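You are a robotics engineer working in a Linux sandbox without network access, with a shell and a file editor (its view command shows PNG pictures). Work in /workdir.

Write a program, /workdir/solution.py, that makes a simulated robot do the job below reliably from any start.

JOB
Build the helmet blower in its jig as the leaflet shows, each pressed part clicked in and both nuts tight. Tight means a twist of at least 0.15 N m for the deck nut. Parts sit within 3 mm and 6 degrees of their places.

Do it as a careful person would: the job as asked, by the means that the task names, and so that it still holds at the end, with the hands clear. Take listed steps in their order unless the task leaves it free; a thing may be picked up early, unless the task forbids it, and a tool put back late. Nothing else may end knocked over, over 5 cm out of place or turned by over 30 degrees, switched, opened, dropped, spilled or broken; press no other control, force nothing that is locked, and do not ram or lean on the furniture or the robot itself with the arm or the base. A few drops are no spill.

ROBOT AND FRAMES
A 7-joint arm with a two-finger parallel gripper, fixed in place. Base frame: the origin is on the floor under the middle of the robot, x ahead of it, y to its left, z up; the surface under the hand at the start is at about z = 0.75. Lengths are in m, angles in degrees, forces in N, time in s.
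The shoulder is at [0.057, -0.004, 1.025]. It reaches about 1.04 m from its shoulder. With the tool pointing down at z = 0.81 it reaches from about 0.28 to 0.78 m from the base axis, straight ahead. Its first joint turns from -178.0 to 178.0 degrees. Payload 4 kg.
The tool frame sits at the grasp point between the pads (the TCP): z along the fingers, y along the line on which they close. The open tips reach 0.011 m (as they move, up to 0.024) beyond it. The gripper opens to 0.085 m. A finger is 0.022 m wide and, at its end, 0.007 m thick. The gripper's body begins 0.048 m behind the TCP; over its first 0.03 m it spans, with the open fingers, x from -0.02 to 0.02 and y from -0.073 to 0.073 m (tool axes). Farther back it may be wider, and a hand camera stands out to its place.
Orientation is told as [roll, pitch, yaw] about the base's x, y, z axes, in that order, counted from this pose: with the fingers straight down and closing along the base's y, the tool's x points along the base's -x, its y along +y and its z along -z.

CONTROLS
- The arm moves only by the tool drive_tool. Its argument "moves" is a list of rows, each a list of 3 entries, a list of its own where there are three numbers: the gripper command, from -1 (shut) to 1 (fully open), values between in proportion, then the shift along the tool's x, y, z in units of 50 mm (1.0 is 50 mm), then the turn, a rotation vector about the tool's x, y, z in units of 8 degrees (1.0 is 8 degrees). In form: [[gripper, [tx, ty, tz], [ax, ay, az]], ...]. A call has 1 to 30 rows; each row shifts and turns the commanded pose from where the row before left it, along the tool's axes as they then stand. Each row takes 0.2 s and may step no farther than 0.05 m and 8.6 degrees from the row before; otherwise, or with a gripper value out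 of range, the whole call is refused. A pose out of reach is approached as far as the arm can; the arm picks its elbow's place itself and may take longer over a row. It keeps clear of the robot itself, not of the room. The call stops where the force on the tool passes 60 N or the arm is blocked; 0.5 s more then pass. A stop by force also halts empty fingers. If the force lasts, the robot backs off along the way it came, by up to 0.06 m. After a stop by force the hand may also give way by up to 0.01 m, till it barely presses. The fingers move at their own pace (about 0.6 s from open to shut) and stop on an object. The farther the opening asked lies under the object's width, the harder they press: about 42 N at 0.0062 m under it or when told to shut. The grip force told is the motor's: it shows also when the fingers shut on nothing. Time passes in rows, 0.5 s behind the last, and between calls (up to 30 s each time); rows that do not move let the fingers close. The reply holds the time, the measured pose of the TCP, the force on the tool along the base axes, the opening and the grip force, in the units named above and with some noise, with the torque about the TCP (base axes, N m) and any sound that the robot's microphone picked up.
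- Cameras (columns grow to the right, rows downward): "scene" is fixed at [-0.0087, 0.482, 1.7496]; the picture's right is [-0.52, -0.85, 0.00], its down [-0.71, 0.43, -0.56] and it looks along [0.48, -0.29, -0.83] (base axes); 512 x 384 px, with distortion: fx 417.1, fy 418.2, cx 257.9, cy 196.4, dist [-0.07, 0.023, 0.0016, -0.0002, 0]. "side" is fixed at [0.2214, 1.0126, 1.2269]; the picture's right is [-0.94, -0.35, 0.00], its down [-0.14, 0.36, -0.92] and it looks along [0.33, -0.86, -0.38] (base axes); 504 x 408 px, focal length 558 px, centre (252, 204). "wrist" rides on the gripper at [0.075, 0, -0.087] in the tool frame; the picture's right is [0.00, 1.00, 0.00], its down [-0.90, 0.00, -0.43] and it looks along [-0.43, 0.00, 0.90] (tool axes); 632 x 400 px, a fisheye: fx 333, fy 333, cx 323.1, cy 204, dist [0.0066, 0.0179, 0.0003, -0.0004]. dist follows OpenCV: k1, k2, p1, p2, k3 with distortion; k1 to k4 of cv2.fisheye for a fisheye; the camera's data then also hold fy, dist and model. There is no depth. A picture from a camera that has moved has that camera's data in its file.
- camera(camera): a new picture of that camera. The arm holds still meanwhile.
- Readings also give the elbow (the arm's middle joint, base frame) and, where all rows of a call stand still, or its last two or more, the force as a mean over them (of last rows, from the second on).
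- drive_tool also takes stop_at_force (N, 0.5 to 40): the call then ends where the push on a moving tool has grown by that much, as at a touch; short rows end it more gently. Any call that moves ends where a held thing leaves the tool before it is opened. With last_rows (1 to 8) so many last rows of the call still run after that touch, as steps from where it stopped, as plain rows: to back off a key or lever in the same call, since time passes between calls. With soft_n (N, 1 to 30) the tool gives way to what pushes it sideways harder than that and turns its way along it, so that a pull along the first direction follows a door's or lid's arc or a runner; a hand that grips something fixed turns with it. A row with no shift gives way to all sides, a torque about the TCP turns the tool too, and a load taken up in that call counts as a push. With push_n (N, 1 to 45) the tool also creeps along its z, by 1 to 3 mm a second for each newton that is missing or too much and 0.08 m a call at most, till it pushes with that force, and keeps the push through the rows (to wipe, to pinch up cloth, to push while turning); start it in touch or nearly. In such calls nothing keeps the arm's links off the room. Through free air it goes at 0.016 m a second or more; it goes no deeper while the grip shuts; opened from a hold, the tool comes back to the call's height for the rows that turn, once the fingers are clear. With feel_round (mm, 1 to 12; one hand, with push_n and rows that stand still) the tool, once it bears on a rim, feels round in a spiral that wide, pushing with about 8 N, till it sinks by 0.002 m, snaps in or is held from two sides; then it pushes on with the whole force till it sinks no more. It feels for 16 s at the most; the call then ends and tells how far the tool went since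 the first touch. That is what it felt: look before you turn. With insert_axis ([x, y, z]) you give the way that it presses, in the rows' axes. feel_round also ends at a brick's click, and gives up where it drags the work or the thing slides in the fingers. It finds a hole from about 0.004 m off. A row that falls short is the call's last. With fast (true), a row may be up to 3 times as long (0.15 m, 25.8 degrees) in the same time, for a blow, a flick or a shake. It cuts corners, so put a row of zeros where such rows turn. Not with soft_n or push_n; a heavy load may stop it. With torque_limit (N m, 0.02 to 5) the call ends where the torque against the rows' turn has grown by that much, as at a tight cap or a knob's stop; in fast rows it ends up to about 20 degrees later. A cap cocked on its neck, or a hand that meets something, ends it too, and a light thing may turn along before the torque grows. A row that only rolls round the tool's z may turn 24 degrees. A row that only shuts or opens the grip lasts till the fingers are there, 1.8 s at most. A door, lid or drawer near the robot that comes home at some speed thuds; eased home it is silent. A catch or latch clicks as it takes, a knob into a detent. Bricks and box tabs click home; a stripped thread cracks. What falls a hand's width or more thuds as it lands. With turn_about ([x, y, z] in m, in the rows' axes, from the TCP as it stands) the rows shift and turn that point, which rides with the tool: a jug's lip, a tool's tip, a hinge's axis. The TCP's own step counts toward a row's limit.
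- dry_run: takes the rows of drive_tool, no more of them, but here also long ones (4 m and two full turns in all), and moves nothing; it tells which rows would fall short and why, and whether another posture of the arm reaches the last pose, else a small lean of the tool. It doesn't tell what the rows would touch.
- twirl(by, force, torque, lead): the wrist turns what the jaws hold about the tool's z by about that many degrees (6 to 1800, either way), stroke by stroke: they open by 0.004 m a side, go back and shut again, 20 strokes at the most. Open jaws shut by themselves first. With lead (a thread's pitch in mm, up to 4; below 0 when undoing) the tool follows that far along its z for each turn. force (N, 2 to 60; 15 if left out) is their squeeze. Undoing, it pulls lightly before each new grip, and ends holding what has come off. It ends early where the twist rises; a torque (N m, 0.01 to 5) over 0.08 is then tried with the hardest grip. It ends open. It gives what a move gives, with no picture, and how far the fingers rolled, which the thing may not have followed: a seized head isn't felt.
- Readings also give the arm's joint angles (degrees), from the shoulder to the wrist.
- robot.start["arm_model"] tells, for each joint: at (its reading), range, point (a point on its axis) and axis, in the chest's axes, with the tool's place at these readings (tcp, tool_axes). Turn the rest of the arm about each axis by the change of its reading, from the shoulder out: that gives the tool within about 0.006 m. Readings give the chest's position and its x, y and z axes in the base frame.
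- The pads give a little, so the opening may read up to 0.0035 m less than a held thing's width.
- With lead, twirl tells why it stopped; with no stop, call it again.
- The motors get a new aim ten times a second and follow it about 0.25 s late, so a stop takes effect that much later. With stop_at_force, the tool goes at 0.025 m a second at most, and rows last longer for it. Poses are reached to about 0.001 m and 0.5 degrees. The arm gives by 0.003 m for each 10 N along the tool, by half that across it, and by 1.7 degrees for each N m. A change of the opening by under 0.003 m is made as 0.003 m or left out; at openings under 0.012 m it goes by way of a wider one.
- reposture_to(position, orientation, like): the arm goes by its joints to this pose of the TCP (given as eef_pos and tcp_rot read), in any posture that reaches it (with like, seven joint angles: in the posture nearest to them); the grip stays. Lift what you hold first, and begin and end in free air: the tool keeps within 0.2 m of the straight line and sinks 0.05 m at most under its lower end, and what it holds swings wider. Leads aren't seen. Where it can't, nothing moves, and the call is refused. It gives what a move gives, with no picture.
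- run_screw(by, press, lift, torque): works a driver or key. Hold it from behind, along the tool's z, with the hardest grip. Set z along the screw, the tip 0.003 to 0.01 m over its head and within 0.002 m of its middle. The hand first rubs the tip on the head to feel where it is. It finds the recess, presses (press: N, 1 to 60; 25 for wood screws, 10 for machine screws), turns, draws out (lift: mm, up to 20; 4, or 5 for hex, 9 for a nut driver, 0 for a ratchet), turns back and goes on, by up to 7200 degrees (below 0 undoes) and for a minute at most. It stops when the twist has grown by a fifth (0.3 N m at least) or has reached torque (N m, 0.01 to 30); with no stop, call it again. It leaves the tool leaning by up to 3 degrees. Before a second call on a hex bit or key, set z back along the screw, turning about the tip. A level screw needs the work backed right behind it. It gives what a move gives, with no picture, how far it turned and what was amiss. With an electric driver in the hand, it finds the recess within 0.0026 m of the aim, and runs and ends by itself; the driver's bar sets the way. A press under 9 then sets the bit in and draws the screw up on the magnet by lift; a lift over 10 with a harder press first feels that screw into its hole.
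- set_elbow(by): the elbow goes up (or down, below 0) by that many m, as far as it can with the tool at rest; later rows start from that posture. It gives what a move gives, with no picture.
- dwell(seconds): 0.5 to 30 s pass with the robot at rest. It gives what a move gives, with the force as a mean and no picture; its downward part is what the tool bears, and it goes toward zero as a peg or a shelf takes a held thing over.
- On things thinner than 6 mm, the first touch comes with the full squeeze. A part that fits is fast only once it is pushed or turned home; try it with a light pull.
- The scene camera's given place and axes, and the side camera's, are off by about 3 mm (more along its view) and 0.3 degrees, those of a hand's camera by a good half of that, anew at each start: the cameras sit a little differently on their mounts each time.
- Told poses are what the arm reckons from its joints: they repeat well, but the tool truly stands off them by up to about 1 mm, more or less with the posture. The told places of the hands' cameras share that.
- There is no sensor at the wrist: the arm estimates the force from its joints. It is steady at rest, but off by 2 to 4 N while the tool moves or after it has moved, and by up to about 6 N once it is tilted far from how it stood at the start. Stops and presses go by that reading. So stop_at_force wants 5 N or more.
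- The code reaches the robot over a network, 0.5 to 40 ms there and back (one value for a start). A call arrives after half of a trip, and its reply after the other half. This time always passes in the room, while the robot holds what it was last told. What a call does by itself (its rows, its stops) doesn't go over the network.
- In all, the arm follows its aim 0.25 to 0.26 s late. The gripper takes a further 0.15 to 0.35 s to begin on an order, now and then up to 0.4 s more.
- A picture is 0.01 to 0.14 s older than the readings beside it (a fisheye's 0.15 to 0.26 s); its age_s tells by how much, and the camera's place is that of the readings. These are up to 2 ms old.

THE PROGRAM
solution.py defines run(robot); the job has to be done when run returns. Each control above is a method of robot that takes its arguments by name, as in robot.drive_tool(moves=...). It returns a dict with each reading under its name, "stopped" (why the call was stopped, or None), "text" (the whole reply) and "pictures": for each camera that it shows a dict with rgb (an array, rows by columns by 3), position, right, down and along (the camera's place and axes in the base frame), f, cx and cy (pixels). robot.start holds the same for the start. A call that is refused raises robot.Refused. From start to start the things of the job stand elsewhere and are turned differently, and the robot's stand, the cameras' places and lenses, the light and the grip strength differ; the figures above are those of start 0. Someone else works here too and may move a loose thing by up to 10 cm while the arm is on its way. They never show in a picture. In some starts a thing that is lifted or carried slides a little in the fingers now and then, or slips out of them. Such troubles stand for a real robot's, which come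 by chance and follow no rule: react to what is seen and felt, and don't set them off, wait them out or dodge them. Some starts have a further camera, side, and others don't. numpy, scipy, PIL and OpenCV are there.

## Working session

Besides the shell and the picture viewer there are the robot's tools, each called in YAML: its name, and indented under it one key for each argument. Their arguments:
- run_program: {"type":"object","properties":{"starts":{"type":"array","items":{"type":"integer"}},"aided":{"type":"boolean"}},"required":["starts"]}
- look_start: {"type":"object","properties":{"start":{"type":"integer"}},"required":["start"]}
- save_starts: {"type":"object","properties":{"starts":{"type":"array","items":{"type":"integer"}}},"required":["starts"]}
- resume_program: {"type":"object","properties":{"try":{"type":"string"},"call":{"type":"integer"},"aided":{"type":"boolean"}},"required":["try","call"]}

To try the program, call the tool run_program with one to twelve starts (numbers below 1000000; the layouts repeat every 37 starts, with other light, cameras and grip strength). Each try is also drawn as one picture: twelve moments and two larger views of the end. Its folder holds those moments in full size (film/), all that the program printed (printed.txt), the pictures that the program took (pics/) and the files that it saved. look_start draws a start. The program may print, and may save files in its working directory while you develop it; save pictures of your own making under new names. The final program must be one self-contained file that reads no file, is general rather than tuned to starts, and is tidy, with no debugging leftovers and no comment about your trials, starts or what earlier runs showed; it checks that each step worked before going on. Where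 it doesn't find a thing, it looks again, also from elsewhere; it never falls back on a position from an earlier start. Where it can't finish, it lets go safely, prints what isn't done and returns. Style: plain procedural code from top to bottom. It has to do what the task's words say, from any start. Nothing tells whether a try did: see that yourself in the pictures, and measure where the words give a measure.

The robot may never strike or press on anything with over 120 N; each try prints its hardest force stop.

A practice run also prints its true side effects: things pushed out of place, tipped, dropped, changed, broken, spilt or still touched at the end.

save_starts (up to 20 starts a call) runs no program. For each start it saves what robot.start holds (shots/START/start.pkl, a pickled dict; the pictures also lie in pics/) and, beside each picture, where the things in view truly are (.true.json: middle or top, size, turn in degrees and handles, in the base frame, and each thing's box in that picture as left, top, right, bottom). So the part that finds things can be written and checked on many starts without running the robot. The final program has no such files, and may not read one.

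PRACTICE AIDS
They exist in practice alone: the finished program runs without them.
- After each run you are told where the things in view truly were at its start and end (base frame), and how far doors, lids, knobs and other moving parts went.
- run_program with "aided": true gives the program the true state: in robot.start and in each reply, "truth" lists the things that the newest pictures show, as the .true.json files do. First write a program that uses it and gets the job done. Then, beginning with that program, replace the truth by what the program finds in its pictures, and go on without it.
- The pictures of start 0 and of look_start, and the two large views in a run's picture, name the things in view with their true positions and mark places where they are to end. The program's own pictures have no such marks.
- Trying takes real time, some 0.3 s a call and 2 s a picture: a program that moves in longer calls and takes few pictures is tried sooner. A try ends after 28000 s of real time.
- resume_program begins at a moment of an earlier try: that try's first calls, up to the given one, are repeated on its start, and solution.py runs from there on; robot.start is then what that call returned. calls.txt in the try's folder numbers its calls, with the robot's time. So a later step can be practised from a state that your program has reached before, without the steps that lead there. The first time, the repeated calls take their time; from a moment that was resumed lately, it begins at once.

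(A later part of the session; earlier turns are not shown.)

```bash
cd /workdir && cat src/10_geometry.py src/20_models.py src/30_arm.py
```

```text
import functools
import itertools
import types

import cv2
import numpy as np
from scipy.spatial.transform import Rotation

MM = 0.001
UP = np.array([0.0, 0.0, 1.0])
BENCH_HEIGHT = 0.75


# ---------------------------------------------------------------- poses (4 x 4, base frame, m)

def pose(p=(0, 0, 0), R=None):
    T = np.eye(4)
    T[:3, 3] = p
    if R is not None:
        T[:3, :3] = R
    return T


def shift(x=0.0, y=0.0, z=0.0):
    return pose((x, y, z))


def turn(axis, degrees):
    """A turn about 'x', 'y' or 'z'."""
    T = np.eye(4)
    i, j = {"x": (1, 2), "y": (2, 0), "z": (0, 1)}[axis]
    T[i, i] = T[j, j] = np.cos(np.radians(degrees))
    T[j, i] = np.sin(np.radians(degrees))
    T[i, j] = -T[j, i]
    return T


def twist(v):
    """The pose of a shift (m) and a rotation vector (radians)."""
    return pose(v[:3], Rotation.from_rotvec(v[3:]).as_matrix())


def untwist(T):
    return np.r_[T[:3, 3], Rotation.from_matrix(T[:3, :3]).as_rotvec()]


def inv(T):
    return pose(-T[:3, :3].T @ T[:3, 3], T[:3, :3].T)


def apply(T, points):
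    return np.asarray(points) @ T[:3, :3].T + T[:3, 3]


def norm(v):
    return np.sqrt(np.sum(np.square(v), axis=-1))


def unit(v):
    return v / (norm(v)[..., None] + 1e-12)


def wrap(degrees):
    return (degrees + 180.0) % 360.0 - 180.0


def heading(v):
    return np.degrees(np.arctan2(v[1], v[0]))


def angle_between(a, b):
    return np.degrees(np.arccos(np.clip(np.dot(unit(a), unit(b)), -1, 1)))


# ---------------------------------------------------------------- shapes

def box(dx, dy, z0, z1, at=(0, 0), corner=0.0, wall=0.0):
    """An upright prism with rounded corners, hollow if it has a wall. Sizes are given in mm."""
    return np.array([at[0], at[1], z0, z1, dx / 2, dy / 2, corner, wall]) * MM


def rod(diameter, z0, z1, at=(0, 0), wall=0.0):
    return box(diameter, diameter, z0, z1, at, diameter / 2, wall)


def outline(prism, inset, step):
    """Points round a prism's section, and the outward normals there."""
    x, y, _, _, hx, hy, corner, _ = prism
    r = max(corner - inset, 0.0)
    a, b = hx - inset - r, hy - inset - r
    points, normals = [], []
    for quarter, (sx, sy) in enumerate(((1, 1), (-1, 1), (-1, -1), (1, -1))):
        n = int(np.ceil(r * np.pi / 2 / step)) + 1 if r > 1e-6 else 0
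        angles = (quarter + (np.arange(n) + 0.5) / max(n, 1)) * np.pi / 2
        arc = np.c_[np.cos(angles), np.sin(angles)]
        points.append([x + sx * a, y + sy * b] + r * arc)
        normals.append(arc)
        side = np.array([(0, 1), (-1, 0), (0, -1), (1, 0)][quarter], float)
        half, out = (a, b + r) if quarter % 2 == 0 else (b, a + r)
        n = int(round(2 * half / step))
        along = ((np.arange(n) + 0.5) / max(n, 1) * 2 - 1) * half
        points.append([x, y] + side * out + along[:, None] * [-side[1], side[0]])
        normals.append(np.tile(side, (n, 1)))
    return np.vstack(points), np.vstack(normals)


def section_distance(prism, x, y):
    """Signed distance in the plane from a prism's outer outline."""
    qx = np.abs(x - prism[0]) - prism[4] + prism[6]
    qy = np.abs(y - prism[1]) - prism[5] + prism[6]
    return np.hypot(np.maximum(qx, 0), np.maximum(qy, 0)) + np.minimum(np.maximum(qx, qy), 0) - prism[6]


def distance(solids, points):
    """Signed distance of points from a set of prisms, in the prisms' frame."""
    best = np.full(points.shape[:-1], np.inf)
    for prism in solids:
        d = section_distance(prism, points[..., 0], points[..., 1])
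        if prism[7]:
            d = np.abs(d + prism[7] / 2) - prism[7] / 2
        h = np.maximum(prism[2] - points[..., 2], points[..., 2] - prism[3])
        best = np.minimum(best, np.hypot(np.maximum(d, 0), np.maximum(h, 0)) + np.minimum(np.maximum(d, h), 0))
    return best


def hidden(solids, points, eye, margin=-0.15 * MM):
    """Which points the prisms hide from the eye; all in the prisms' frame."""
    out = np.zeros(len(points), bool)
    if not len(solids) or not len(points):
        return out
    way = eye - points
    way[np.abs(way) < 1e-9] = 1e-9
    s = np.asarray(solids)
    low = np.c_[s[:, 0] - s[:, 4], s[:, 1] - s[:, 5], s[:, 2]] - margin
    high = np.c_[s[:, 0] + s[:, 4], s[:, 1] + s[:, 5], s[:, 3]] + margin
    ta, tb = (low[:, None] - points) / way, (high[:, None] - points) / way
    t0 = np.maximum(np.minimum(ta, tb).max(2), 0)
    t1 = np.minimum(np.maximum(ta, tb).min(2), 1)
    k, i = np.nonzero(t0 < t1)
    t = t0[k, i] + np.linspace(0, 1, 7)[:, None] * (t1[k, i] - t0[k, i])
    d = section_distance(s[k].T, points[i, 0] + t * way[i, 0], points[i, 1] + t * way[i, 1])
    out[i[(d.min(0) < margin) & ((s[k, 7] == 0) | (d.max(0) > -s[k, 7] - margin))]] = True
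    return out


def line_samples(a, b, step):
    n = max(1, int(round(norm(b - a) / step)))
    points = a + ((np.arange(n) + 0.5) / n)[:, None] * (b - a)
    return points, np.tile(unit(b - a), (n, 1))


def shape(drawn, holes=(), lines=(), plain=(), bulk=(), step=2.0):
    """A thing's model. drawn: prisms whose edges show; holes: rims on a face; lines: further edges (mm);
    plain: prisms that hide things but show no edges; bulk: prisms that only the hand has to keep clear of."""
    step *= MM
    edges = [line_samples(np.array(a) * MM, np.array(b) * MM, step) for a, b in lines]
    rims = [(p, 0.0, p[2:4]) for p in drawn] + [(p, p[7], p[2:4]) for p in drawn if p[7]]
    for prism, inset, heights in rims + [(p, 0.0, p[3:4]) for p in holes]:
        xy, n = outline(prism, inset, step)
        for z in heights:
            edges.append((np.c_[xy, np.full(len(xy), z)], np.c_[-n[:, 1], n[:, 0], np.zeros(len(xy))]))
        if prism[6] <= inset and len(heights) == 2:
            for sx, sy in itertools.product((-1, 1), repeat=2):
                c = prism[:2] + [sx * (prism[4] - inset), sy * (prism[5] - inset)]
                edges.append(line_samples(np.r_[c, prism[2]], np.r_[c, prism[3]], step))
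    room = list(drawn) + list(plain) + list(bulk)
    skin = []
    for prism in room:
        xy = outline(prism, 0.0, max(4 * MM, prism[4] / 8))[0]
        for z in np.linspace(prism[2], prism[3], 2 + int((prism[3] - prism[2]) / 0.012)):
            skin.append(np.c_[xy, np.full(len(xy), z)])
    skin = np.vstack(skin)
    middle = (skin.min(0) + skin.max(0)) / 2
    weight = np.average([[0, 0, p[2:4].mean()] for p in room], 0, [p[4] * p[5] * (p[3] - p[2]) for p in room])
    return dict(points=np.vstack([e[0] for e in edges]), tangents=np.vstack([e[1] for e in edges]),
                rounded=[p for p in drawn if p[6] > 0], solids=list(drawn) + list(plain), room=room,
                step=step, skin=skin, middle=middle, weight=weight, reach=norm(skin - middle).max())


def visible_edges(model, eye):
    """The points and tangents of the edges and outlines that an eye sees, in the model's frame."""
    edges = [(model["points"], model["tangents"])]
    for x, y, z0, z1, hx, hy, r, _ in model["rounded"]:
        for sx, sy in itertools.product((-1, 1), repeat=2):
            cx, cy = x + sx * (hx - r), y + sy * (hy - r)
            far = np.hypot(eye[0] - cx, eye[1] - cy)
            if far > r * 1.05:
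                for side in (-1, 1):
                    a = np.arctan2(eye[1] - cy, eye[0] - cx) + side * np.arccos(r / far)
                    if np.cos(a) * sx > 0 and np.sin(a) * sy > 0:
                        c = [cx + r * np.cos(a), cy + r * np.sin(a)]
                        edges.append(line_samples(np.array(c + [z0]), np.array(c + [z1]), model["step"]))
    points, tangents = np.vstack([e[0] for e in edges]), np.vstack([e[1] for e in edges])
    keep = ~hidden(model["solids"], points, eye) & (np.abs((unit(eye - points) * tangents).sum(1)) < 0.97)
    return points[keep], tangents[keep]


# ---------------------------------------------------------------- the parts (mm, z up from the foot)

def strokes(corners, copies=1):
    """The lines through these corners, repeated round the z axis."""
    lines = []
    for k in range(copies):
        c = apply(turn("z", 360 / copies * k), corners)
        lines += list(zip(c, c[1:]))
    return lines


FAN_BLADES = strokes([(9, 3.1, 1.4), (27.1, 3.1, 1.4), (27.1, -3.1, 9.9), (9, -3.1, 9.9)], 7)
GUARD_RIBS = [line for y in (-1.7, 1.7) for line in strokes(
    [(25.6 * np.cos(a), y, 18.8 + 16.2 * np.sin(a)) for a in np.radians([10, 30, 45, 60, 75])], 8)]
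FILTER_PANELS = strokes([(6.2, -30, 6), (6.2, 30, 6), (6.2, 30, 42), (6.2, -30, 42), (6.2, -30, 6)], 2)

CORNERS = [(70, 47), (-70, 47), (70, -47), (-70, -47)]
STUDS = [(52, 0), (-52, 0)]
SLOTS = [(71, 0), (-71, 0)]
TIMER_AT, CUTOUT_AT = (30, -44), (-30, -44)
FLOOR, RIM, DECK_TOP = 4.0, 18.0, 62.0

SHAPES = {
    "base": shape([box(170, 124.2, 0, RIM, corner=12.5, wall=3.3), rod(37, FLOOR, 11.8, wall=3.3),
                   box(27.8, 25.8, FLOOR, 11.8, TIMER_AT, wall=2.55), box(29.7, 19.8, FLOOR, 11.8, CUTOUT_AT, wall=2.55)]
                  + [box(17.9, 75.8, FLOOR, 16, at, wall=2.55) for at in SLOTS]
                  + [rod(5.5, FLOOR, 71, at) for at in STUDS]
                  + [box(101.5, 9.6, 0, 11.6, (0, y)) for y in (-65.7, 65.7)]
                  + [box(9.6, 31.8, 0, 11.6, (x, 0)) for x in (-90.7, 90.7)],
                  plain=[box(169, 123, 0, FLOOR, corner=12.5)], step=3.5),
    "motor": shape([rod(29.2, 0, 28), rod(5, 28, 41.5)], step=1.5),
    "fan": shape([rod(18, 0, 20.3)], lines=FAN_BLADES, plain=[rod(16, 20, 21.5)], bulk=[rod(54.5, 0.5, 10.5)], step=1.5),
    "filter": shape([box(11.8, 69.5, 0, 47.7)], lines=FILTER_PANELS),
    "timer": shape([box(21.4, 19.6, 0, 39.8), rod(5.8, 39.8, 68.8)], step=1.5),
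    "cutout": shape([box(23.4, 13.6, 0, 27.7)], step=1.5),
    "deck": shape([box(170.3, 124.2, 0, 44, corner=12.6), rod(50, 44, 59, wall=4.1)]
                  + [rod(6.6, 44, 53, at) for at in CORNERS],
                  holes=[rod(6.2, 0, 44, at) for at in STUDS] + [rod(6.6, 0, 44, TIMER_AT), rod(31, 0, 44)], step=3.0),
    "nut": shape([rod(22, 0, 12)], holes=[rod(5.2, 0, 12), rod(5.2, 0, 0)], step=1.2),
    "wheel": shape([rod(22.9, 0, 10.2)], holes=[rod(19.9, 0, 13.7)], plain=[rod(19.5, 10, 13.6)], step=1.2),
    "heater": shape([rod(41.5, 0, 30, wall=6.2)], step=1.5),
    "duct": shape([rod(57, 0, 90, wall=3.25)]),
    "guard": shape([rod(56.6, 7.7, 18.8, wall=7), rod(49.4, 0, 7.7, wall=3.4)], lines=GUARD_RIBS,
                   plain=[rod(43.4, 2, 17, wall=0.9)], bulk=[rod(48, 18, 27), rod(36, 27, 33), rod(20, 33, 36.5)], step=1.5),
    "prop": shape([rod(13.1, 0, 71), rod(17.6, 75.5, 80.4)], holes=[rod(10, 0, 85.2)],
                  plain=[rod(13, 71, 82), rod(9.5, 82, 85)], step=1.5),
}

# Each kind's hue (degrees; None for greys), the turn about its axis after which it looks the same (0: any),
# whether it is the same upside down, and the ways it may rest: the usual ones, then those after a fall.
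UPRIGHT, FLAT, EDGE, INVERTED = np.eye(4), turn("y", 90) @ turn("z", 90), turn("y", 90), turn("y", 180)
KINDS = {name: types.SimpleNamespace(hue=hue, spin=spin, flips=flips, rests=rests) for name, hue, spin, flips, *rests in (
    ("deck", None, 360, False, [UPRIGHT]),
    ("duct", 182, 0, True, [UPRIGHT, FLAT]),
    ("prop", 48, 0, False, [UPRIGHT], [FLAT]),
    ("filter", None, 180, True, [UPRIGHT, EDGE], [FLAT]),
    ("heater", None, 0, True, [UPRIGHT], [FLAT]),
    ("guard", None, 45, False, [UPRIGHT]),
    ("fan", None, 360 / 7, False, [UPRIGHT], [INVERTED]),
    ("timer", 222, 180, False, [UPRIGHT, FLAT, EDGE]),
    ("cutout", 0, 180, True, [UPRIGHT, FLAT, EDGE]),
    ("wheel", 24, 0, False, [UPRIGHT], [FLAT, INVERTED]),
    ("motor", None, 0, False, [UPRIGHT, FLAT]),
    ("nut", None, 0, True, [UPRIGHT], [FLAT]))}

# The bench round the jig, in the jig's frame: x along the mat, y away from the robot, z up from the mat.
MAT, BLOWER = box(882, 165, -6, 0), box(162, 116, 0, DECK_TOP, corner=9)
FILTER_STANDS = shape([box(17.6, 75.8, 0, 9.5, (x, 40), wall=2.5) for x in (135, 180)], step=5)
BENCH = [(np.eye(4), shape([MAT], plain=[box(1250, 460, -40, -6, (0, -95)), box(1250, 500, -40, -12, (0, 385))], step=5)),
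         (np.eye(4), FILTER_STANDS),
         (shift(-0.408, 0.102, -0.006) @ turn("x", -30), shape([box(430, 10, 0, 310, (0, 5))], step=20)),
         (np.eye(4), shape([rod(76, -10, 52, (205, 158)), box(50, 60, -10, 22, (265, 150)),
                            box(100, 180, -10, 4, (330, 185)), box(230, 180, -10, 12, (530, 200)),
                            rod(290, -10, 290, (215, 385)), box(150, 200, -10, 140, (-75, 390)),
                            box(260, 260, -10, 200, (540, 410))], step=20))]


# ---------------------------------------------------------------- the hand (tool frame)

WIDEST = 0.085
CAMERA_AT = np.array([0.075, 0.0, -0.087])


def fingertip(opening):
    """How far the tips stand out beyond the TCP at this opening."""
    return np.sqrt(0.0575 ** 2 - (opening / 2 - 0.0057) ** 2) - 0.033


def link(a, b, width, thickness):
    d = b - a
    return (shift(0, *a * MM) @ turn("x", -np.degrees(np.arctan2(*d))),
            [box(width, thickness, -0.3 * thickness, norm(d) + 0.3 * thickness)])


def fingers(opening):
    """The two finger linkages as (pose, prisms)."""
    half, tip = opening / MM / 2, fingertip(opening) / MM
    root, pivot = np.array([13.2, -77.5]), np.array([half + 7.5, tip - 44.5])
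    swing = np.arctan2(37, 44) - np.arctan2(*(pivot - root))
    outer = pivot + [18, -6.5]
    crank = np.array([30.6, -83.5]) + 31.7 * np.array([np.cos(swing - 0.12), np.sin(swing - 0.12)])
    out = [(np.eye(4), [box(22, 7, tip - 37.5, tip, (0, s * (half + 3.5))) for s in (1, -1)]
            + [box(15, 7, tip - 42, tip - 10, (0, s * (half + 10))) for s in (1, -1)])]
    for m in (np.array([1, 1]), np.array([-1, 1])):
        out += [link(m * pivot, m * outer, 27, 12), link(m * root, m * pivot, 39, 12), link(m * outer, m * crank, 27, 11)]
    return out


HAND_BODY = [(np.eye(4), [box(28, 40, -100, -49), box(32, 80, -100, -62), rod(76, -140, -100),
                          box(24, 30, -122, -83, (-41, 0)), box(50, 96, -166, -141, (55, 0)), rod(92, -320, -140)]),
             (pose(CAMERA_AT) @ turn("y", -25.5), [box(28, 28, -27, 1)])]


def surface(bodies, step):
    """Points on the sides and lower ends of the hand's prisms."""
    out = []
    for T, prisms in bodies:
        for p in prisms:
            xy = np.vstack([outline(p, 0.0, step)[0], p[:2] + (p[4:6] - 0.3 * p[6]) * [(1, 1), (1, -1), (-1, 1), (-1, -1)]])
            out += [apply(T, np.c_[xy, np.full(len(xy), z)]) for z in np.linspace(p[2], p[3], 2 + int((p[3] - p[2]) / step))]
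            for inset in np.arange(step, min(p[4:6]), step):
                xy = outline(p, inset, step)[0]
                out.append(apply(T, np.c_[xy, np.full(len(xy), p[3])]))
    return np.vstack(out)


@functools.lru_cache(maxsize=None)
def hand_points(opening_mm):
    linkage = fingers(opening_mm * MM)
    return np.vstack([surface(linkage[:1], 3 * MM), surface(linkage[1:], 6 * MM), surface(HAND_BODY, 10 * MM)])


# ---------------------------------------------------------------- the arm

# What the program knows: the last reading, the commanded pose and opening, the jig, the parts, what is held.
S = types.SimpleNamespace()
DOWN = pose(R=np.diag([-1.0, 1.0, -1.0]))
GIVE = 0.55 * MM  # how far the tool stays behind its aim for each newton that it pushes with


class Trouble(Exception):
    """A step went wrong in a way that asks for a new look and another try."""


class Stuck(Exception):
    """The job can not go on."""


def take_reading(reply):
    S.reply = reply
    S.tool = pose(reply["eef_pos"], Rotation.from_euler("xyz", reply["tcp_rot"], degrees=True).as_matrix()) @ DOWN
    S.width = reply["gripper_width"]
    S.clicked = S.clicked or any(line.startswith("heard") and ("snap" in line or "click" in line)
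                                 for line in reply["text"].splitlines())
    return reply


def begin(robot):
    S.robot, S.clicked = robot, False
    take_reading(robot.start)
    S.aim, S.opening = S.tool, WIDEST
    arm = robot.start["arm_model"]
    point = np.array(arm["point"])
    S.shoulder = np.r_[point[0, :2], point[1, 2]] + robot.start["chest position"]
    S.upper_arm, S.forearm = norm(point[3] - point[1]), norm(point[5] - point[3])
    S.hand_length = norm(arm["tcp"] - point[5])
    S.mount = np.eye(4)
    S.jig, S.parts, S.held, S.hold, S.mistaken = None, [], None, None, []


def azimuth(p):
    return heading(p[:2] - S.shoulder[:2])


def lean_and_wrist(T):
    """A tool pose as its lean from straight down (a rotation vector) and the wrist's turn in degrees,
    which is 0 with the camera on the side away from the robot."""
    axis = np.cross(-UP, T[:3, 2])
    lean = unit(axis) * np.arctan2(norm(axis), -T[2, 2])
    level = Rotation.from_rotvec(-lean).apply(T[:3, 0])
    return lean, wrap(heading(level) - azimuth(T[:3, 3]))


def tool_at(p, wrist=0.0, lean=(0.0, 0.0, 0.0)):
    p = np.asarray(p, float)
    return twist(np.r_[p, lean]) @ turn("z", azimuth(p) + wrist + 180) @ DOWN


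def strain(T):
    """0 for an easy pose of the arm, growing toward its limits, infinite beyond them."""
    to_wrist = T[:3, 3] - S.hand_length * T[:3, 2] - S.shoulder
    d, flat = norm(to_wrist), norm(to_wrist[:2])
    longest = S.upper_arm + S.forearm - 0.012
    if not 0.29 < d < longest or flat < 0.22:
        return np.inf
    droop = np.arccos((S.forearm ** 2 + d * d - S.upper_arm ** 2) / (2 * S.forearm * d))
    slope = np.arctan2(to_wrist[2], flat) - droop
    bend = angle_between(np.r_[to_wrist[:2] / flat * np.cos(slope), np.sin(slope)], T[:3, 2])
    lean, wrist = lean_and_wrist(T)
    widest = 165 - 0.8 * np.degrees(norm(lean))
    if bend > 110 or abs(wrist) > widest:
        return np.inf
    return (wrist / widest) ** 4 + max(0.0, d - longest + 0.02) / 0.02 + max(0.0, bend - 95) / 15


def between(a, b, step, spin):
    """Poses from a to b: a straight line, with the wrist turning the way that its joint allows."""
    (lean_a, wrist_a), (lean_b, wrist_b) = lean_and_wrist(a), lean_and_wrist(b)
    if abs(wrist_a - wrist_b) > 340:
        wrist_b = wrist_a + wrap(wrist_b - wrist_a)
    yaw_a = azimuth(a[:3, 3]) + wrist_a
    yaw = wrap(azimuth(b[:3, 3]) - azimuth(a[:3, 3])) + wrist_b - wrist_a
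    whole = np.degrees(norm(lean_b - lean_a)) + abs(yaw)
    n = max(1, int(np.ceil(max(norm(b[:3, 3] - a[:3, 3]) / step, whole / spin))))
    return [twist(np.r_[a[:3, 3] + f * (b[:3, 3] - a[:3, 3]), lean_a + f * (lean_b - lean_a)])
            @ turn("z", yaw_a + f * yaw + 180) @ DOWN for f in np.arange(1, n + 1) / n]


def row(step=np.eye(4)):
    v = untwist(step)
    return [float(np.clip(2 * S.opening / WIDEST - 1, -1, 1)), (v[:3] / 0.05).tolist(), (np.degrees(v[3:]) / 8).tolist()]


def drive(path, **options):
    """One call through these poses. Returns whether it ran to its end."""
    reply = take_reading(S.robot.drive_tool(moves=[row(inv(a) @ b) for a, b in zip([S.aim] + path, path)], **options))
    whole = not reply["stopped"] and "out of reach" not in reply["text"]
    if not whole:
        S.aim = S.tool
    elif "push_n" in options:
        S.aim = raised(S.tool, -GIVE * options["push_n"])
    else:
        S.aim = path[-1]
    return whole


def path_through(goals, step):
    path = [S.aim]
    for goal in goals:
        path += between(path[-1], goal, step, 8.0)
    return path[1:]


def on_aim():
    miss = untwist(inv(S.aim) @ S.tool)
    return norm(miss[:3]) < 0.0015 and norm(miss[3:]) < np.radians(0.9)


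def move(*goals, step=0.045, settle=0):
    """Drives through the goals in turn, in free air. Returns whether the tool got there."""
    for _ in range(3):
        path = path_through(goals, step) + [goals[-1]] * settle
        if not all(drive(path[i:i + 30]) for i in range(0, len(path), 30)):
            return False
        if not on_aim():
            drive([S.aim] * 2)
        if on_aim():
            S.aim = S.aim @ twist(0.25 * untwist(inv(S.aim) @ S.tool))
            return True
        log("miss", small(inv(S.aim) @ S.tool), S.reply["ft_force"])  #D
        S.aim, goals = S.tool, goals[-1:]
        if norm(S.reply["ft_force"]) > 9:
            break
    return False


def feel_toward(goal, force, step=0.0015):
    """Goes slowly toward the goal till something pushes back with that force. Returns whether something did."""
    path, way = path_through([goal], step) + [goal], unit(goal[:3, 3] - S.aim[:3, 3])
    met = not all(drive(path[i:i + 30], stop_at_force=force) for i in range(0, len(path), 30))
    if "row's line" in S.reply["text"]:
        S.aim = shift(*way * (way @ (S.tool - goal)[:3, 3])) @ goal
    return met


def push_down(force):
    """Aims under where the tool stands, so that the arm's own give makes about that push."""
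    goal = raised(S.aim, over(S.aim) - GIVE * force)
    drive(path_through([goal], 0.003) + [goal] * 2)


def roll(degrees):
    """Turns the tool about its own axis."""
    n = max(1, int(np.ceil(abs(degrees) / 23.9)))
    return drive([S.aim @ turn("z", degrees * k / n) for k in range(1, n + 1)])


def set_opening(opening):
    S.opening = min(max(opening, 0.0), WIDEST)
    drive([S.aim] * 3)


def raised(T, height):
    return shift(0, 0, height) @ T


def over(T):
    """How much higher than that pose the tool stands."""
    return S.tool[2, 3] - T[2, 3]
```

```bash
cd /workdir && cat src/40_vision.py src/45_search.py src/47_detect.py
```

```text
# ---------------------------------------------------------------- pictures

def project(view, points):
    """Pixels of points given in the camera's frame."""
    x, y, z = points[..., 0], points[..., 1], points[..., 2]
    k = view["dist"]
    if view["model"] == "fisheye":
        r = np.hypot(x, y) + 1e-12
        t = np.arctan2(r, z)
        t2 = t * t
        s = t * (1 + t2 * (k[0] + t2 * (k[1] + t2 * (k[2] + t2 * k[3])))) / r
        a, b = x * s, y * s
    else:
        a, b = np.clip(x / np.maximum(z, 1e-3), -1.2, 1.2), np.clip(y / np.maximum(z, 1e-3), -1.2, 1.2)
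        r2 = a * a + b * b
        s = 1 + r2 * (k[0] + r2 * (k[1] + r2 * k[4]))
        a, b = a * s + 2 * k[2] * a * b + k[3] * (r2 + 2 * a * a), b * s + k[2] * (r2 + 2 * b * b) + 2 * k[3] * a * b
    return np.stack([view["f"] * a + view["cx"], view["fy"] * b + view["cy"]], -1)


def make_view(picture):
    view = {"fy": picture["f"], "dist": np.zeros(5), "model": "radial", **picture}
    axes = Rotation.from_matrix(np.array([picture["right"], picture["down"], picture["along"]], float).T)
    view["told"] = view["T"] = pose(picture["position"], axes.as_matrix())
    view["image"] = cv2.GaussianBlur(16 * np.sqrt(np.asarray(picture["rgb"], np.float32)), (0, 0), 0.6)
    view["grain"] = float(np.percentile(norm(np.diff(view["image"][::4], axis=1)), 40))
    view["hand"] = []
    return view


def look():
    """A picture from the wrist camera, with the camera's place corrected and the fingers' places noted."""
    view = make_view(S.robot.camera(camera="wrist")["pictures"]["wrist"])
    view["T"], view["tool"] = view["told"] @ S.mount, S.tool
    view["hand"] = [(S.tool @ T, prisms) for T, prisms in fingers(S.width)]
    return view


def sample(image, pixels):
    pixels = pixels.astype(np.float32)
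    return cv2.remap(image, pixels[..., 0], pixels[..., 1], cv2.INTER_LINEAR, borderMode=cv2.BORDER_REPLICATE)


def in_sight(view, points, blockers):
    """Which points (base frame) lie in the picture with no finger or other thing in the way."""
    eye = view["T"][:3, 3]
    pixels = project(view, apply(inv(view["T"]), points))
    ok = np.all((pixels > 6) & (pixels < np.array(view["image"].shape[1::-1]) - 7), axis=1)
    nearer = points + 3 * MM * unit(eye - points)
    for T, prisms in view["hand"] + blockers:
        i = np.nonzero(ok)[0]
        back = inv(T)
        ok[i] = ~hidden(prisms, apply(back, nearer[i]), apply(back, eye), 1.0 * MM)
    return ok


def blockers_near(point, skip=()):
    return [(T, model["solids"]) for T, model in things(skip) + [(S.jig, FILTER_STANDS)]
            if norm(apply(T, model["middle"]) - point) < model["reach"] + 0.15]


def things(skip=()):
    """Pose and model of all that stands on the bench, as far as it is known."""
    known = [part for part in S.parts if part.T is not None and part is not S.held and part.name not in skip]
    return [(part.T, SHAPES[part.kind]) for part in known]


# ---------------------------------------------------------------- fitting models to edges

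def edges_in_view(model, T, view, blockers):
    points, tangents = visible_edges(model, apply(inv(T), view["T"][:3, 3]))
    ok = in_sight(view, apply(T, points), blockers)
    return points[ok], tangents[ok]


def nearest_edges(view, pixels, normals, span):
    """How far along its normal each pixel lies from an edge in the picture, and how clear that edge is."""
    s = np.arange(-span - 3, span + 3.01, 0.5)
    line = pixels[:, None] + s[None, :, None] * normals[:, None]
    side = np.c_[-normals[:, 1], normals[:, 0]][:, None]
    profile = sum(sample(view["image"], line + o * side) for o in (-1.5, 0, 1.5)) / 3
    slope = norm(profile[:, 2:] - profile[:, :-2])
    mid = slope[:, 5:-5]
    sharp = np.maximum(mid - np.minimum(slope[:, :-10], slope[:, 10:]) - view["grain"], 0)
    merit = ((mid >= slope[:, 4:-6]) & (mid > slope[:, 6:-4])) * sharp / (sharp + 3) * np.exp(-(s[6:-6] / span) ** 2)
    i, k = np.arange(len(pixels)), merit.argmax(1)
    a, b, c = slope[i, k + 4], slope[i, k + 5], slope[i, k + 6]
    offset = s[k + 6] + np.clip(0.25 * (a - c) / np.minimum(a - 2 * b + c, -1e-6), -0.5, 0.5)
    return offset, (merit[i, k] > 0) * sharp[i, k] / (sharp[i, k] + 1.5)


def edge_equations(view, points, tangents, span):
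    """For edge points in the base frame: their misses in pixels, their weights, and the misses' gradients."""
    back = inv(view["T"])
    pixels = project(view, apply(back, points))
    slopes = np.stack([project(view, apply(back, points + 1e-5 * e)) - pixels for e in np.eye(3)], 1) / 1e-5
    along = unit(np.einsum("ni,nij->nj", tangents, slopes))
    normals = np.c_[-along[:, 1], along[:, 0]]
    return (*nearest_edges(view, pixels, normals, span), np.einsum("nij,nj->ni", slopes, normals))


def robust_step(A, miss, weight, prior, offset, span):
    x = np.zeros(A.shape[1])
    for _ in range(4):
        w = weight / (1 + ((miss - A @ x) / (0.3 * span)) ** 2)
        x = np.linalg.solve((A.T * w) @ A + np.diag(prior ** -2.0), (A.T * w) @ miss - offset * prior ** -2.0)
    return x


def leeway(shifts_mm, turns_degrees):
    return np.r_[np.broadcast_to(shifts_mm, 3) * MM, np.radians(np.broadcast_to(turns_degrees, 3))]


def borne_out(support, slopes):
    """The share of edges that have support, in the level direction where it is least and in all, averaged."""
    facing = (unit(slopes[:, :2]) @ [np.cos(np.arange(8) * np.pi / 8), np.sin(np.arange(8) * np.pi / 8)]) ** 4
    return (support.mean() + (support @ facing / (facing.sum(0) + 0.5)).min()) / 2


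def fit(model, guess, views, prior, blockers=(), spans=(6, 4, 3, 2, 1.5, 1.5), axes=np.eye(3)):
    """Draws a model from a guessed pose onto the edges in the views; prior is its leeway along and about the axes.
    Returns the pose and the share of the model's edges that the pictures bear out."""
    frame = pose(apply(guess, model["middle"]), axes)
    x, T, share = np.zeros(6), guess, 0.0
    for span in spans:
        rows = []
        for view in views:
            points, tangents = edges_in_view(model, T, view, list(blockers))
            if len(points) > 8:
                points = apply(T, points)
                miss, weight, slope = edge_equations(view, points, tangents @ T[:3, :3].T, span)
                arm = points - apply(T, model["middle"])
                rows.append(np.c_[slope @ axes, np.cross(arm, slope) @ axes, miss, weight])
        if not rows:
            return guess, 0.0
        rows = np.vstack(rows)
        step = robust_step(rows[:, :6], rows[:, 6], rows[:, 7] * min(1.0, 150 / len(rows)), prior, x, span)
        share = borne_out(rows[:, 7] * np.exp(-(rows[:, 6] - rows[:, :6] @ step) ** 2), rows[:, :3] @ axes.T)
        x += step
        T = frame @ twist(x) @ inv(frame) @ guess
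    return T, share


def calibrate_camera(views, guess):
    """Finds the jig and the wrist camera's seat on its mount together, from several views of the base."""
    model, prior = SHAPES["base"], np.r_[leeway((20, 20, 1), (0.1, 0.1, 5)), leeway(2, 0.2)]
    x, T = np.zeros(12), guess
    for span in (6, 5, 4, 3, 2, 1.5, 1.5):
        rows = []
        for view in views:
            view["T"] = view["told"] @ twist(x[6:])
            points, tangents = edges_in_view(model, T, view, [])
            points = apply(T, points)
            miss, weight, slope = edge_equations(view, points, tangents @ T[:3, :3].T, span)
            own, eye = view["T"][:3, :3], view["T"][:3, 3]
            rows.append(np.c_[slope, np.cross(points - T[:3, 3], slope),
                              -slope @ own, -np.cross(points - eye, slope) @ own, miss, weight])
        rows = np.vstack(rows)
        x += robust_step(rows[:, :12], rows[:, 12], rows[:, 13] * 500 / len(rows), prior, x, span)
        T = pose(guess[:3, 3] + x[:3], twist(x[:6])[:3, :3] @ guess[:3, :3])
    S.mount = twist(x[6:])
    for view in views:
        view["T"] = view["told"] @ S.mount
    return T


# ---------------------------------------------------------------- finding the jig

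def guess_jig(view):
    """Where a view shows the long pale mat on the dark bench with the dark base at its middle: (score, pose)."""
    cell = 0.006
    u, v = np.meshgrid(np.arange(-1.1, 1.1, cell), np.arange(0.2, 0.85, cell))
    grey = cv2.GaussianBlur(np.log(view["image"].mean(2) + 10), (0, 0), 0.7)

    def line(rise, length, du, dv):
        mean = cv2.blur(rise, (int(length[0] / cell) | 1, int(length[1] / cell) | 1))
        return np.roll(mean, (-round(dv / cell), -round(du / cell)), (0, 1))

    best = (-np.inf, None)
    for yaw in np.arange(0, 360, 1.5):
        frame = shift(*S.shoulder[:2], BENCH_HEIGHT + 0.006) @ turn("z", yaw)
        pixels = project(view, apply(inv(view["T"]) @ frame, np.dstack([u, v, 0 * u])))
        seen = np.all((pixels > 0) & (pixels < grey.shape[::-1]), axis=2)
        flat = np.where(seen, sample(grey, pixels), np.nan)
        rise_v, rise_u = (np.nan_to_num(np.clip((np.roll(flat, -1, a) - np.roll(flat, 1, a)) / 0.15, -1, 1)) for a in (0, 1))
        score = (2 * line(rise_v, (0.86, 0), 0, -0.083) - line(rise_v, (0.86, 0), 0, 0.083)
                 + 0.5 * (line(rise_u, (0, 0.15), -0.441, 0) - line(rise_u, (0, 0.15), 0.441, 0))
                 + 0.5 * (line(rise_u, (0, 0.11), 0.09, 0) - line(rise_u, (0, 0.11), -0.09, 0))
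                 - line(np.abs(rise_v), (0.8, 0.08), 0, -0.16))
        score[(np.hypot(u, v) > 0.75) | (v < 0.3)] = -np.inf
        i = np.unravel_index(score.argmax(), score.shape)
        if score[i] > best[0]:
            best = (score[i], frame @ shift(u[i], v[i]))
    return best


# ---------------------------------------------------------------- searching for a model near a guess

def edge_maps(view):
    """How clearly an edge of each of eight directions runs through or right by each pixel."""
    if "maps" not in view:
        smooth = cv2.GaussianBlur(view["image"], (0, 0), 0.7)
        gx, gy = cv2.Sobel(smooth, -1, 1, 0) / 8, cv2.Sobel(smooth, -1, 0, 1) / 8
        a, b = (gx * gx - gy * gy).sum(2), 2 * (gx * gy).sum(2)
        power, direction = np.hypot(a, b), np.arctan2(b, a) / 2
        clear = power / (power + max(4.0, 8 * np.median(power)))
        maps = [cv2.dilate(clear * np.cos(direction - k * np.pi / 8) ** 10, np.ones((3, 3))) for k in range(8)]
        view["maps"] = (255 * np.array([cv2.GaussianBlur(m.astype(np.float32), (0, 0), 0.7) for m in maps])).astype(np.uint8)
    return view["maps"]


def slide(model, T, views, shifts, blockers=(), most=90):
    """How well the model's edges meet those of the views, for each level shift of the pose T."""
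    total, count = np.zeros(len(shifts)), 0.0
    for view in views:
        points, tangents = visible_edges(model, apply(inv(T), view["T"][:3, 3]))
        every = max(1, len(points) // most)
        points, tangents = apply(T, points[::every]), tangents[::every] @ T[:3, :3].T
        ok = in_sight(view, points, list(blockers))
        if not ok.any():
            continue
        back, points = inv(view["T"]), points[ok]
        pixels = project(view, apply(back, points))
        dx, dy, along = ((project(view, apply(back, points + 1e-4 * d)) - pixels) / 1e-4
                         for d in (np.eye(3)[0], np.eye(3)[1], tangents[ok]))
        bins = np.round(np.arctan2(along[:, 0], -along[:, 1]) / (np.pi / 8)).astype(int) % 8
        maps = edge_maps(view)
        u, v = (np.clip(pixels[:, k, None] + dx[:, k, None] * shifts[:, 0] + dy[:, k, None] * shifts[:, 1] + 0.5,
                        0, maps.shape[2 - k] - 1).astype(int) for k in (0, 1))
        total += maps[bins[:, None], v, u].sum(0) / 255 / len(ok)
        count += ok.mean()
    return total / (count + 0.15)


def square_of_shifts(radius, cell):
    side = np.arange(-np.ceil(radius / cell), np.ceil(radius / cell) + 1) * cell
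    return np.array(list(itertools.product(side, side)))


def best_match(model, guesses, views, radius, cell, blockers=()):
    """Slides each guessed pose about and returns the outcomes as (score, pose), best first."""
    shifts = square_of_shifts(radius, cell)
    found = []
    for T in guesses:
        scores = slide(model, T, views, shifts, blockers)
        found.append((scores.max(), shift(*shifts[scores.argmax()]) @ T))
    return sorted(found, key=lambda item: -item[0])


# ---------------------------------------------------------------- finding the parts

CELL = 1.5 * MM
LEVELS = np.r_[-6:33:3, 33:94:6] * MM
FIELD = np.dstack(np.meshgrid(np.arange(-0.66, 0.66, CELL), np.arange(-0.39, 0.27, CELL))).astype(np.float32)


def ground(points):
    """The height of the table, the mat or the blower under points in the jig's frame."""
    within = [section_distance(prism, points[..., 0], points[..., 1]) < 0 for prism in (BLOWER, MAT)]
    return np.select(within, [(DECK_TOP if named("deck").fixed else FLOOR) * MM, 0.0], MAT[2])


def settled(model, T):
    """The pose lowered onto the bench, and tipped over the mat's edge if it would not stay on it."""
    T = inv(S.jig) @ T
    middle = apply(T, model["weight"])
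    beyond = np.abs(middle[:2]) - MAT[4:6]
    outward = np.sign(middle) * np.eye(3)[beyond.argmax()]
    options = []
    for tip in np.arange(0, 38, 2) if 0 < beyond.max() < model["reach"] else [0]:
        tipped = twist(np.r_[middle, np.radians(tip) * np.cross(UP, outward)]) @ shift(*-middle) @ T
        skin = apply(tipped, model["skin"])
        options.append(raised(tipped, (ground(skin) - skin[:, 2]).max()))
    return S.jig @ min(options, key=lambda option: apply(option, model["weight"])[2])


def level(kind, T):
    """The pose turned about the part's middle by the least that makes it stand or lie level."""
    up = T[2, :3]
    if abs(up[2]) > 0.7 or KINDS[kind].spin >= 90:
        down_to = np.sign(up) * np.eye(3)[np.abs(up).argmax()]
    else:
        down_to = unit(up * [1, 1, 0])
    middle = shift(*SHAPES[kind]["middle"])
    return T @ middle @ twist(np.r_[0, 0, 0, unit(np.cross(down_to, up)) * np.radians(angle_between(up, down_to))]) @ inv(middle)


def hue_map(view, hue):
    """Where the view shows that hue, or no strong colour for None."""
    if "hsv" not in view:
        view["hsv"] = cv2.cvtColor(cv2.GaussianBlur(np.ascontiguousarray(view["rgb"]), (0, 0), 0.8), cv2.COLOR_RGB2HSV)
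    h, s, v = cv2.split(view["hsv"])
    strong = (s > 85) & (v > 30)
    if hue is None:
        return (~strong).astype(np.float32)
    return strong * cv2.LUT(h, (np.abs(wrap(2.0 * np.arange(256) - hue)) < 14).astype(np.float32))


def finger_mask(view):
    free = np.zeros(view["image"].shape[:2], np.float32)
    free[4:-4, 4:-4] = 1
    for T, prisms in view["hand"]:
        for x, y, z0, z1, hx, hy, _, _ in prisms:
            corners = list(itertools.product((x - hx, x + hx), (y - hy, y + hy), (z0, z1)))
            pixels = project(view, apply(inv(view["T"]) @ T, corners))
            cv2.fillConvexPoly(free, cv2.convexHull(pixels.astype(np.int32)), 0)
    return cv2.erode(free, np.ones((15, 15)))


def level_layer(views, height, measure):
    """The mean over the views of what measure makes of each, laid onto the plane that high over the mat."""
    coarse = FIELD[3::8, 3::8] + 0.5 * CELL
    points = apply(S.jig, np.dstack([coarse, np.full(coarse.shape[:2], height)]))
    total, weights = 0.0, np.zeros(FIELD.shape[:2] + (1,), np.float32)
    for view in views:
        steep = unit(view["T"][:3, 3] - points)[..., 2]
        rows, columns = np.nonzero(steep > 0.68)
        if not len(rows):
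            continue
        if "free" not in view:
            view["free"] = finger_mask(view)
        part = np.s_[rows.min():rows.max() + 1, columns.min():columns.max() + 1]
        pixels = cv2.resize(project(view, apply(inv(view["T"]), points[part])).astype(np.float32), None, fx=8, fy=8)
        weight = sample(view["free"], pixels) * cv2.resize(np.clip(5 * (steep[part] - 0.68), 0, 1), None, fx=8, fy=8)
        values = measure(view, pixels) * weight[..., None].astype(np.float32)
        if np.isscalar(total):
            total = np.zeros(FIELD.shape[:2] + values.shape[2:], np.float32)
        part = np.s_[8 * rows.min():8 * rows.max() + 8, 8 * columns.min():8 * columns.max() + 8]
        total[part] += values
        weights[part] += weight[..., None]
    return total / (weights + 0.2)


def edge_directions(view, pixels):
    """The edges as vectors at twice the angle of their normals, of length 1 where they are clear."""
    flat = cv2.GaussianBlur(sample(view["image"], pixels), (0, 0), 0.6)
    gx, gy = (cv2.Sobel(flat, -1, *order, scale=0.125) for order in ((1, 0), (0, 1)))
    add = np.ones((1, 3), np.float32)
    a, b = cv2.transform(gx * gx - gy * gy, add), cv2.transform(2 * gx * gy, add)
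    scale = 1 / (cv2.magnitude(a, b) + 2 + 2 * view["grain"] ** 2)
    return cv2.merge([a * scale, b * scale])


def resting_poses(kind, rests):
    """The kind's poses on a level floor, at all its different yaws, with its middle over the origin."""
    model, spin = SHAPES[kind], KINDS[kind].spin
    for rest in rests:
        skin = apply(rest, model["skin"] - model["middle"])
        period = spin if abs(rest[2, 2]) > 0.5 else 180 if KINDS[kind].flips else 360
        count = int(np.ceil(np.radians(period) * norm(skin[:, :2]).max() / max(3 * MM, model["reach"] / 22)))
        for yaw in np.arange(max(count, 1)) * period / max(count, 1):
            yield yaw, shift(0, 0, -skin[:, 2].min()) @ turn("z", yaw) @ rest @ shift(*-model["middle"])


def likely_poses(kind, rests, edges, allowed, number):
    """The places among the allowed cells where level edges lie as this kind's would, best first."""
    model, cells = SHAPES[kind], np.flatnonzero(allowed)
    best, which, poses = np.zeros(len(cells), np.float32), np.zeros(len(cells), int), list(resting_poses(kind, rests))
    spots = FIELD.reshape(-1, 2)[cells]
    sunk = np.digitize(section_distance(MAT, *spots.T), [1 * MM, 10 * MM])
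    for k, (yaw, T) in enumerate(poses):
        points, tangents = visible_edges(model, apply(inv(T), (0, 0, 0.3)))
        points, tangents = apply(T, points), tangents @ T[:3, :3].T
        level = np.flatnonzero(np.abs(tangents[:, 2]) < 0.5)
        along = np.abs(tangents[level] @ turn("z", yaw)[:3, 0]) > 0.7
        sums, alive = np.zeros((2, len(cells)), np.float32), np.arange(len(cells))
        for n in range(24):
            for k_sum, group in enumerate((level[along], level[~along])):
                i = group[int(n * 0.618 % 1 * len(group))]
                x, y = np.round(points[i, :2] / CELL).astype(int)
                layers = np.abs(LEVELS[:, None] - points[i, 2] + [0, 3 * MM, 6 * MM]).argmin(0) * allowed.size
                found = edges.take(cells[alive] + layers[sunk[alive]] + y * FIELD.shape[1] + x, mode="clip").view(np.int8)
                double = 2 * np.radians(heading(tangents[i]))
                sums[k_sum] -= found[::2] * np.float32(np.cos(double) / 127) + found[1::2] * np.float32(np.sin(double) / 127)
            score = (sums.min(0) + sums.mean(0)) / (2 * n + 2)
            if n in (3, 9):
                alive, sums = alive[score > 0.08], sums[:, score > 0.08]
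        better = score > best[alive]
        best[alive[better]], which[alive[better]] = score[better], k
    out = []
    while len(out) < number and len(cells) and best.max() > 0.12:
        i = best.argmax()
        out.append((best[i], S.jig @ shift(*spots[i]) @ poses[which[i]][1]))
        best[norm(spots - spots[i]) < 0.012] = 0
    return out


def views_of(point, views, blockers, most=4):
    """The nearest views that show the point."""
    seen = [view for view in views if in_sight(view, point[None], blockers)[0]]
    return sorted(seen, key=lambda view: norm(view["T"][:3, 3] - point))[:most]


def colour_share(kind, T, views, blockers):
    model, seen = SHAPES[kind], []
    points = apply(T, model["skin"] + 1.5 * MM * unit(model["middle"] - model["skin"]))
    for view in views:
        pixels = project(view, apply(inv(view["T"]), points))[None]
        seen += list(sample(hue_map(view, KINDS[kind].hue), pixels)[0][in_sight(view, points, blockers)])
    return np.mean(seen) if seen else 0.0


def look_alikes(kind, T):
    """The pose and those that are easily taken for it."""
    body = shift(0, 0, SHAPES[kind]["solids"][0][2:4].mean())
    others = {"deck": [turn("z", 180)], "timer": [turn("z", 90)]}.get(kind, [])
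    if kind in ("timer", "motor") and abs(T[2, 2]) < 0.5:
        others += [INVERTED] + [INVERTED @ other for other in others]
    return [T] + [T @ body @ other @ inv(body) for other in others]


def ways_to_rest(model, T):
    """How a thing could rest about where T puts it: by the mat's edge on the mat, beside it or across the edge."""
    outward = np.sign(apply(inv(S.jig) @ T, model["middle"])[:2])
    rests = []
    for nudge in (0, -3 * MM, 3 * MM):
        move_by = S.jig[:3, :2] @ (nudge * outward)
        rest = shift(*-move_by) @ settled(model, shift(*move_by) @ T)
        if all(norm(untwist(inv(rest) @ other) * [100, 100, 100, 2, 2, 2]) > 0.2 for other in rests):
            rests.append(rest)
    return rests


def examine(kind, guess, views):
    """Fits a kind near a guessed resting pose: (how well it is borne out, pose)."""
    model = SHAPES[kind]
    blockers = blockers_near(apply(guess, model["middle"]))
    views = views_of(apply(settled(model, guess), model["middle"]) + 0.3 * model["reach"] * UP, views, blockers)
    best = (0.0, guess)
    for start in [rest for T in look_alikes(kind, guess) for rest in ways_to_rest(model, T)]:
        start = best_match(model, [start], views, 3 * MM, 0.75 * MM, blockers)[0][1]
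        T, share = fit(model, start, views, leeway((4, 4, 1.5), (4, 4, 8)), blockers, (4, 3, 2, 1.5))
        best = max(best, (share, T), key=lambda item: item[0])
    return best[0] * min(1.0, colour_share(kind, best[1], views, blockers) / 0.5), best[1]


def free_cells(reach):
    """Where on the bench the middle of a thing could be that reaches at least that far to all sides."""
    coarse = FIELD[1::4, 1::4]
    free = (np.abs(coarse[..., 0]) < 0.58) & (coarse[..., 1] > -0.31) & (coarse[..., 1] < 0.18)
    for T, model in things() + [(S.jig @ T, model) for T, model in BENCH[2:]]:
        near = free & (norm(coarse - apply(inv(S.jig) @ T, model["middle"])[:2]) < model["reach"] + reach)
        points = apply(S.jig, np.c_[coarse[near], np.full(near.sum(), 0.003)])
        filled = [np.r_[prism[:7], 0] for prism in model["room"]]
        free[near] = ~hidden(filled, apply(inv(T), points), apply(inv(T), S.jig[:3, 3] + 100 * UP), reach)
    return cv2.resize(free.astype(np.uint8), None, fx=4, fy=4, interpolation=cv2.INTER_NEAREST) > 0


def find_parts(views, enough=0.4):
    """Looks in the views for every part whose place is not known."""
    edges = np.array([(127 * cv2.GaussianBlur(level_layer(views, z, edge_directions), (0, 0), 0.7)).astype(np.int8)
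                      for z in LEVELS])
    strength = norm(edges[5] / 127).astype(np.float32)

    @functools.lru_cache(maxsize=1)
    def colour(hue):
        return level_layer(views, 0.012, lambda view, pixels: sample(hue_map(view, hue), pixels)[..., None])

    for kind, traits in KINDS.items():
        for rests in traits.rests:
            wanted = [part for part in S.parts if part.kind == kind and part.T is None]
            if not wanted:
                break
            model = SHAPES[kind]
            width = int(2 * min(model["reach"], 0.03) / CELL) | 1
            busy = cv2.blur(strength, (width, width))
            allowed = free_cells(0.003) & (cv2.blur(colour(traits.hue), (width, width)) > (0.4 if traits.hue is None else 0.06))
            allowed[::2, ::2] = allowed[1::2, 1::2] = False
            guesses = likely_poses(kind, rests, edges.view(np.int16), allowed & (busy > 0.05), len(wanted) + 9)
            found = []
            for _, T in guesses:
                if sum(share > 0.52 for share, _ in found) < len(wanted):
                    found.append(examine(kind, T, views))
            debug(kind, guesses, found)  #D
            for share, T in sorted(found, key=lambda item: -item[0]):
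                tried = any(kind == other and norm(T[:3, 3] - spot) < 0.008 for other, spot in S.mistaken)
                if wanted and share > enough and not tried and gap(apply(T, model["skin"]), things()) > -0.003:
                    wanted.pop(0).T = T
```

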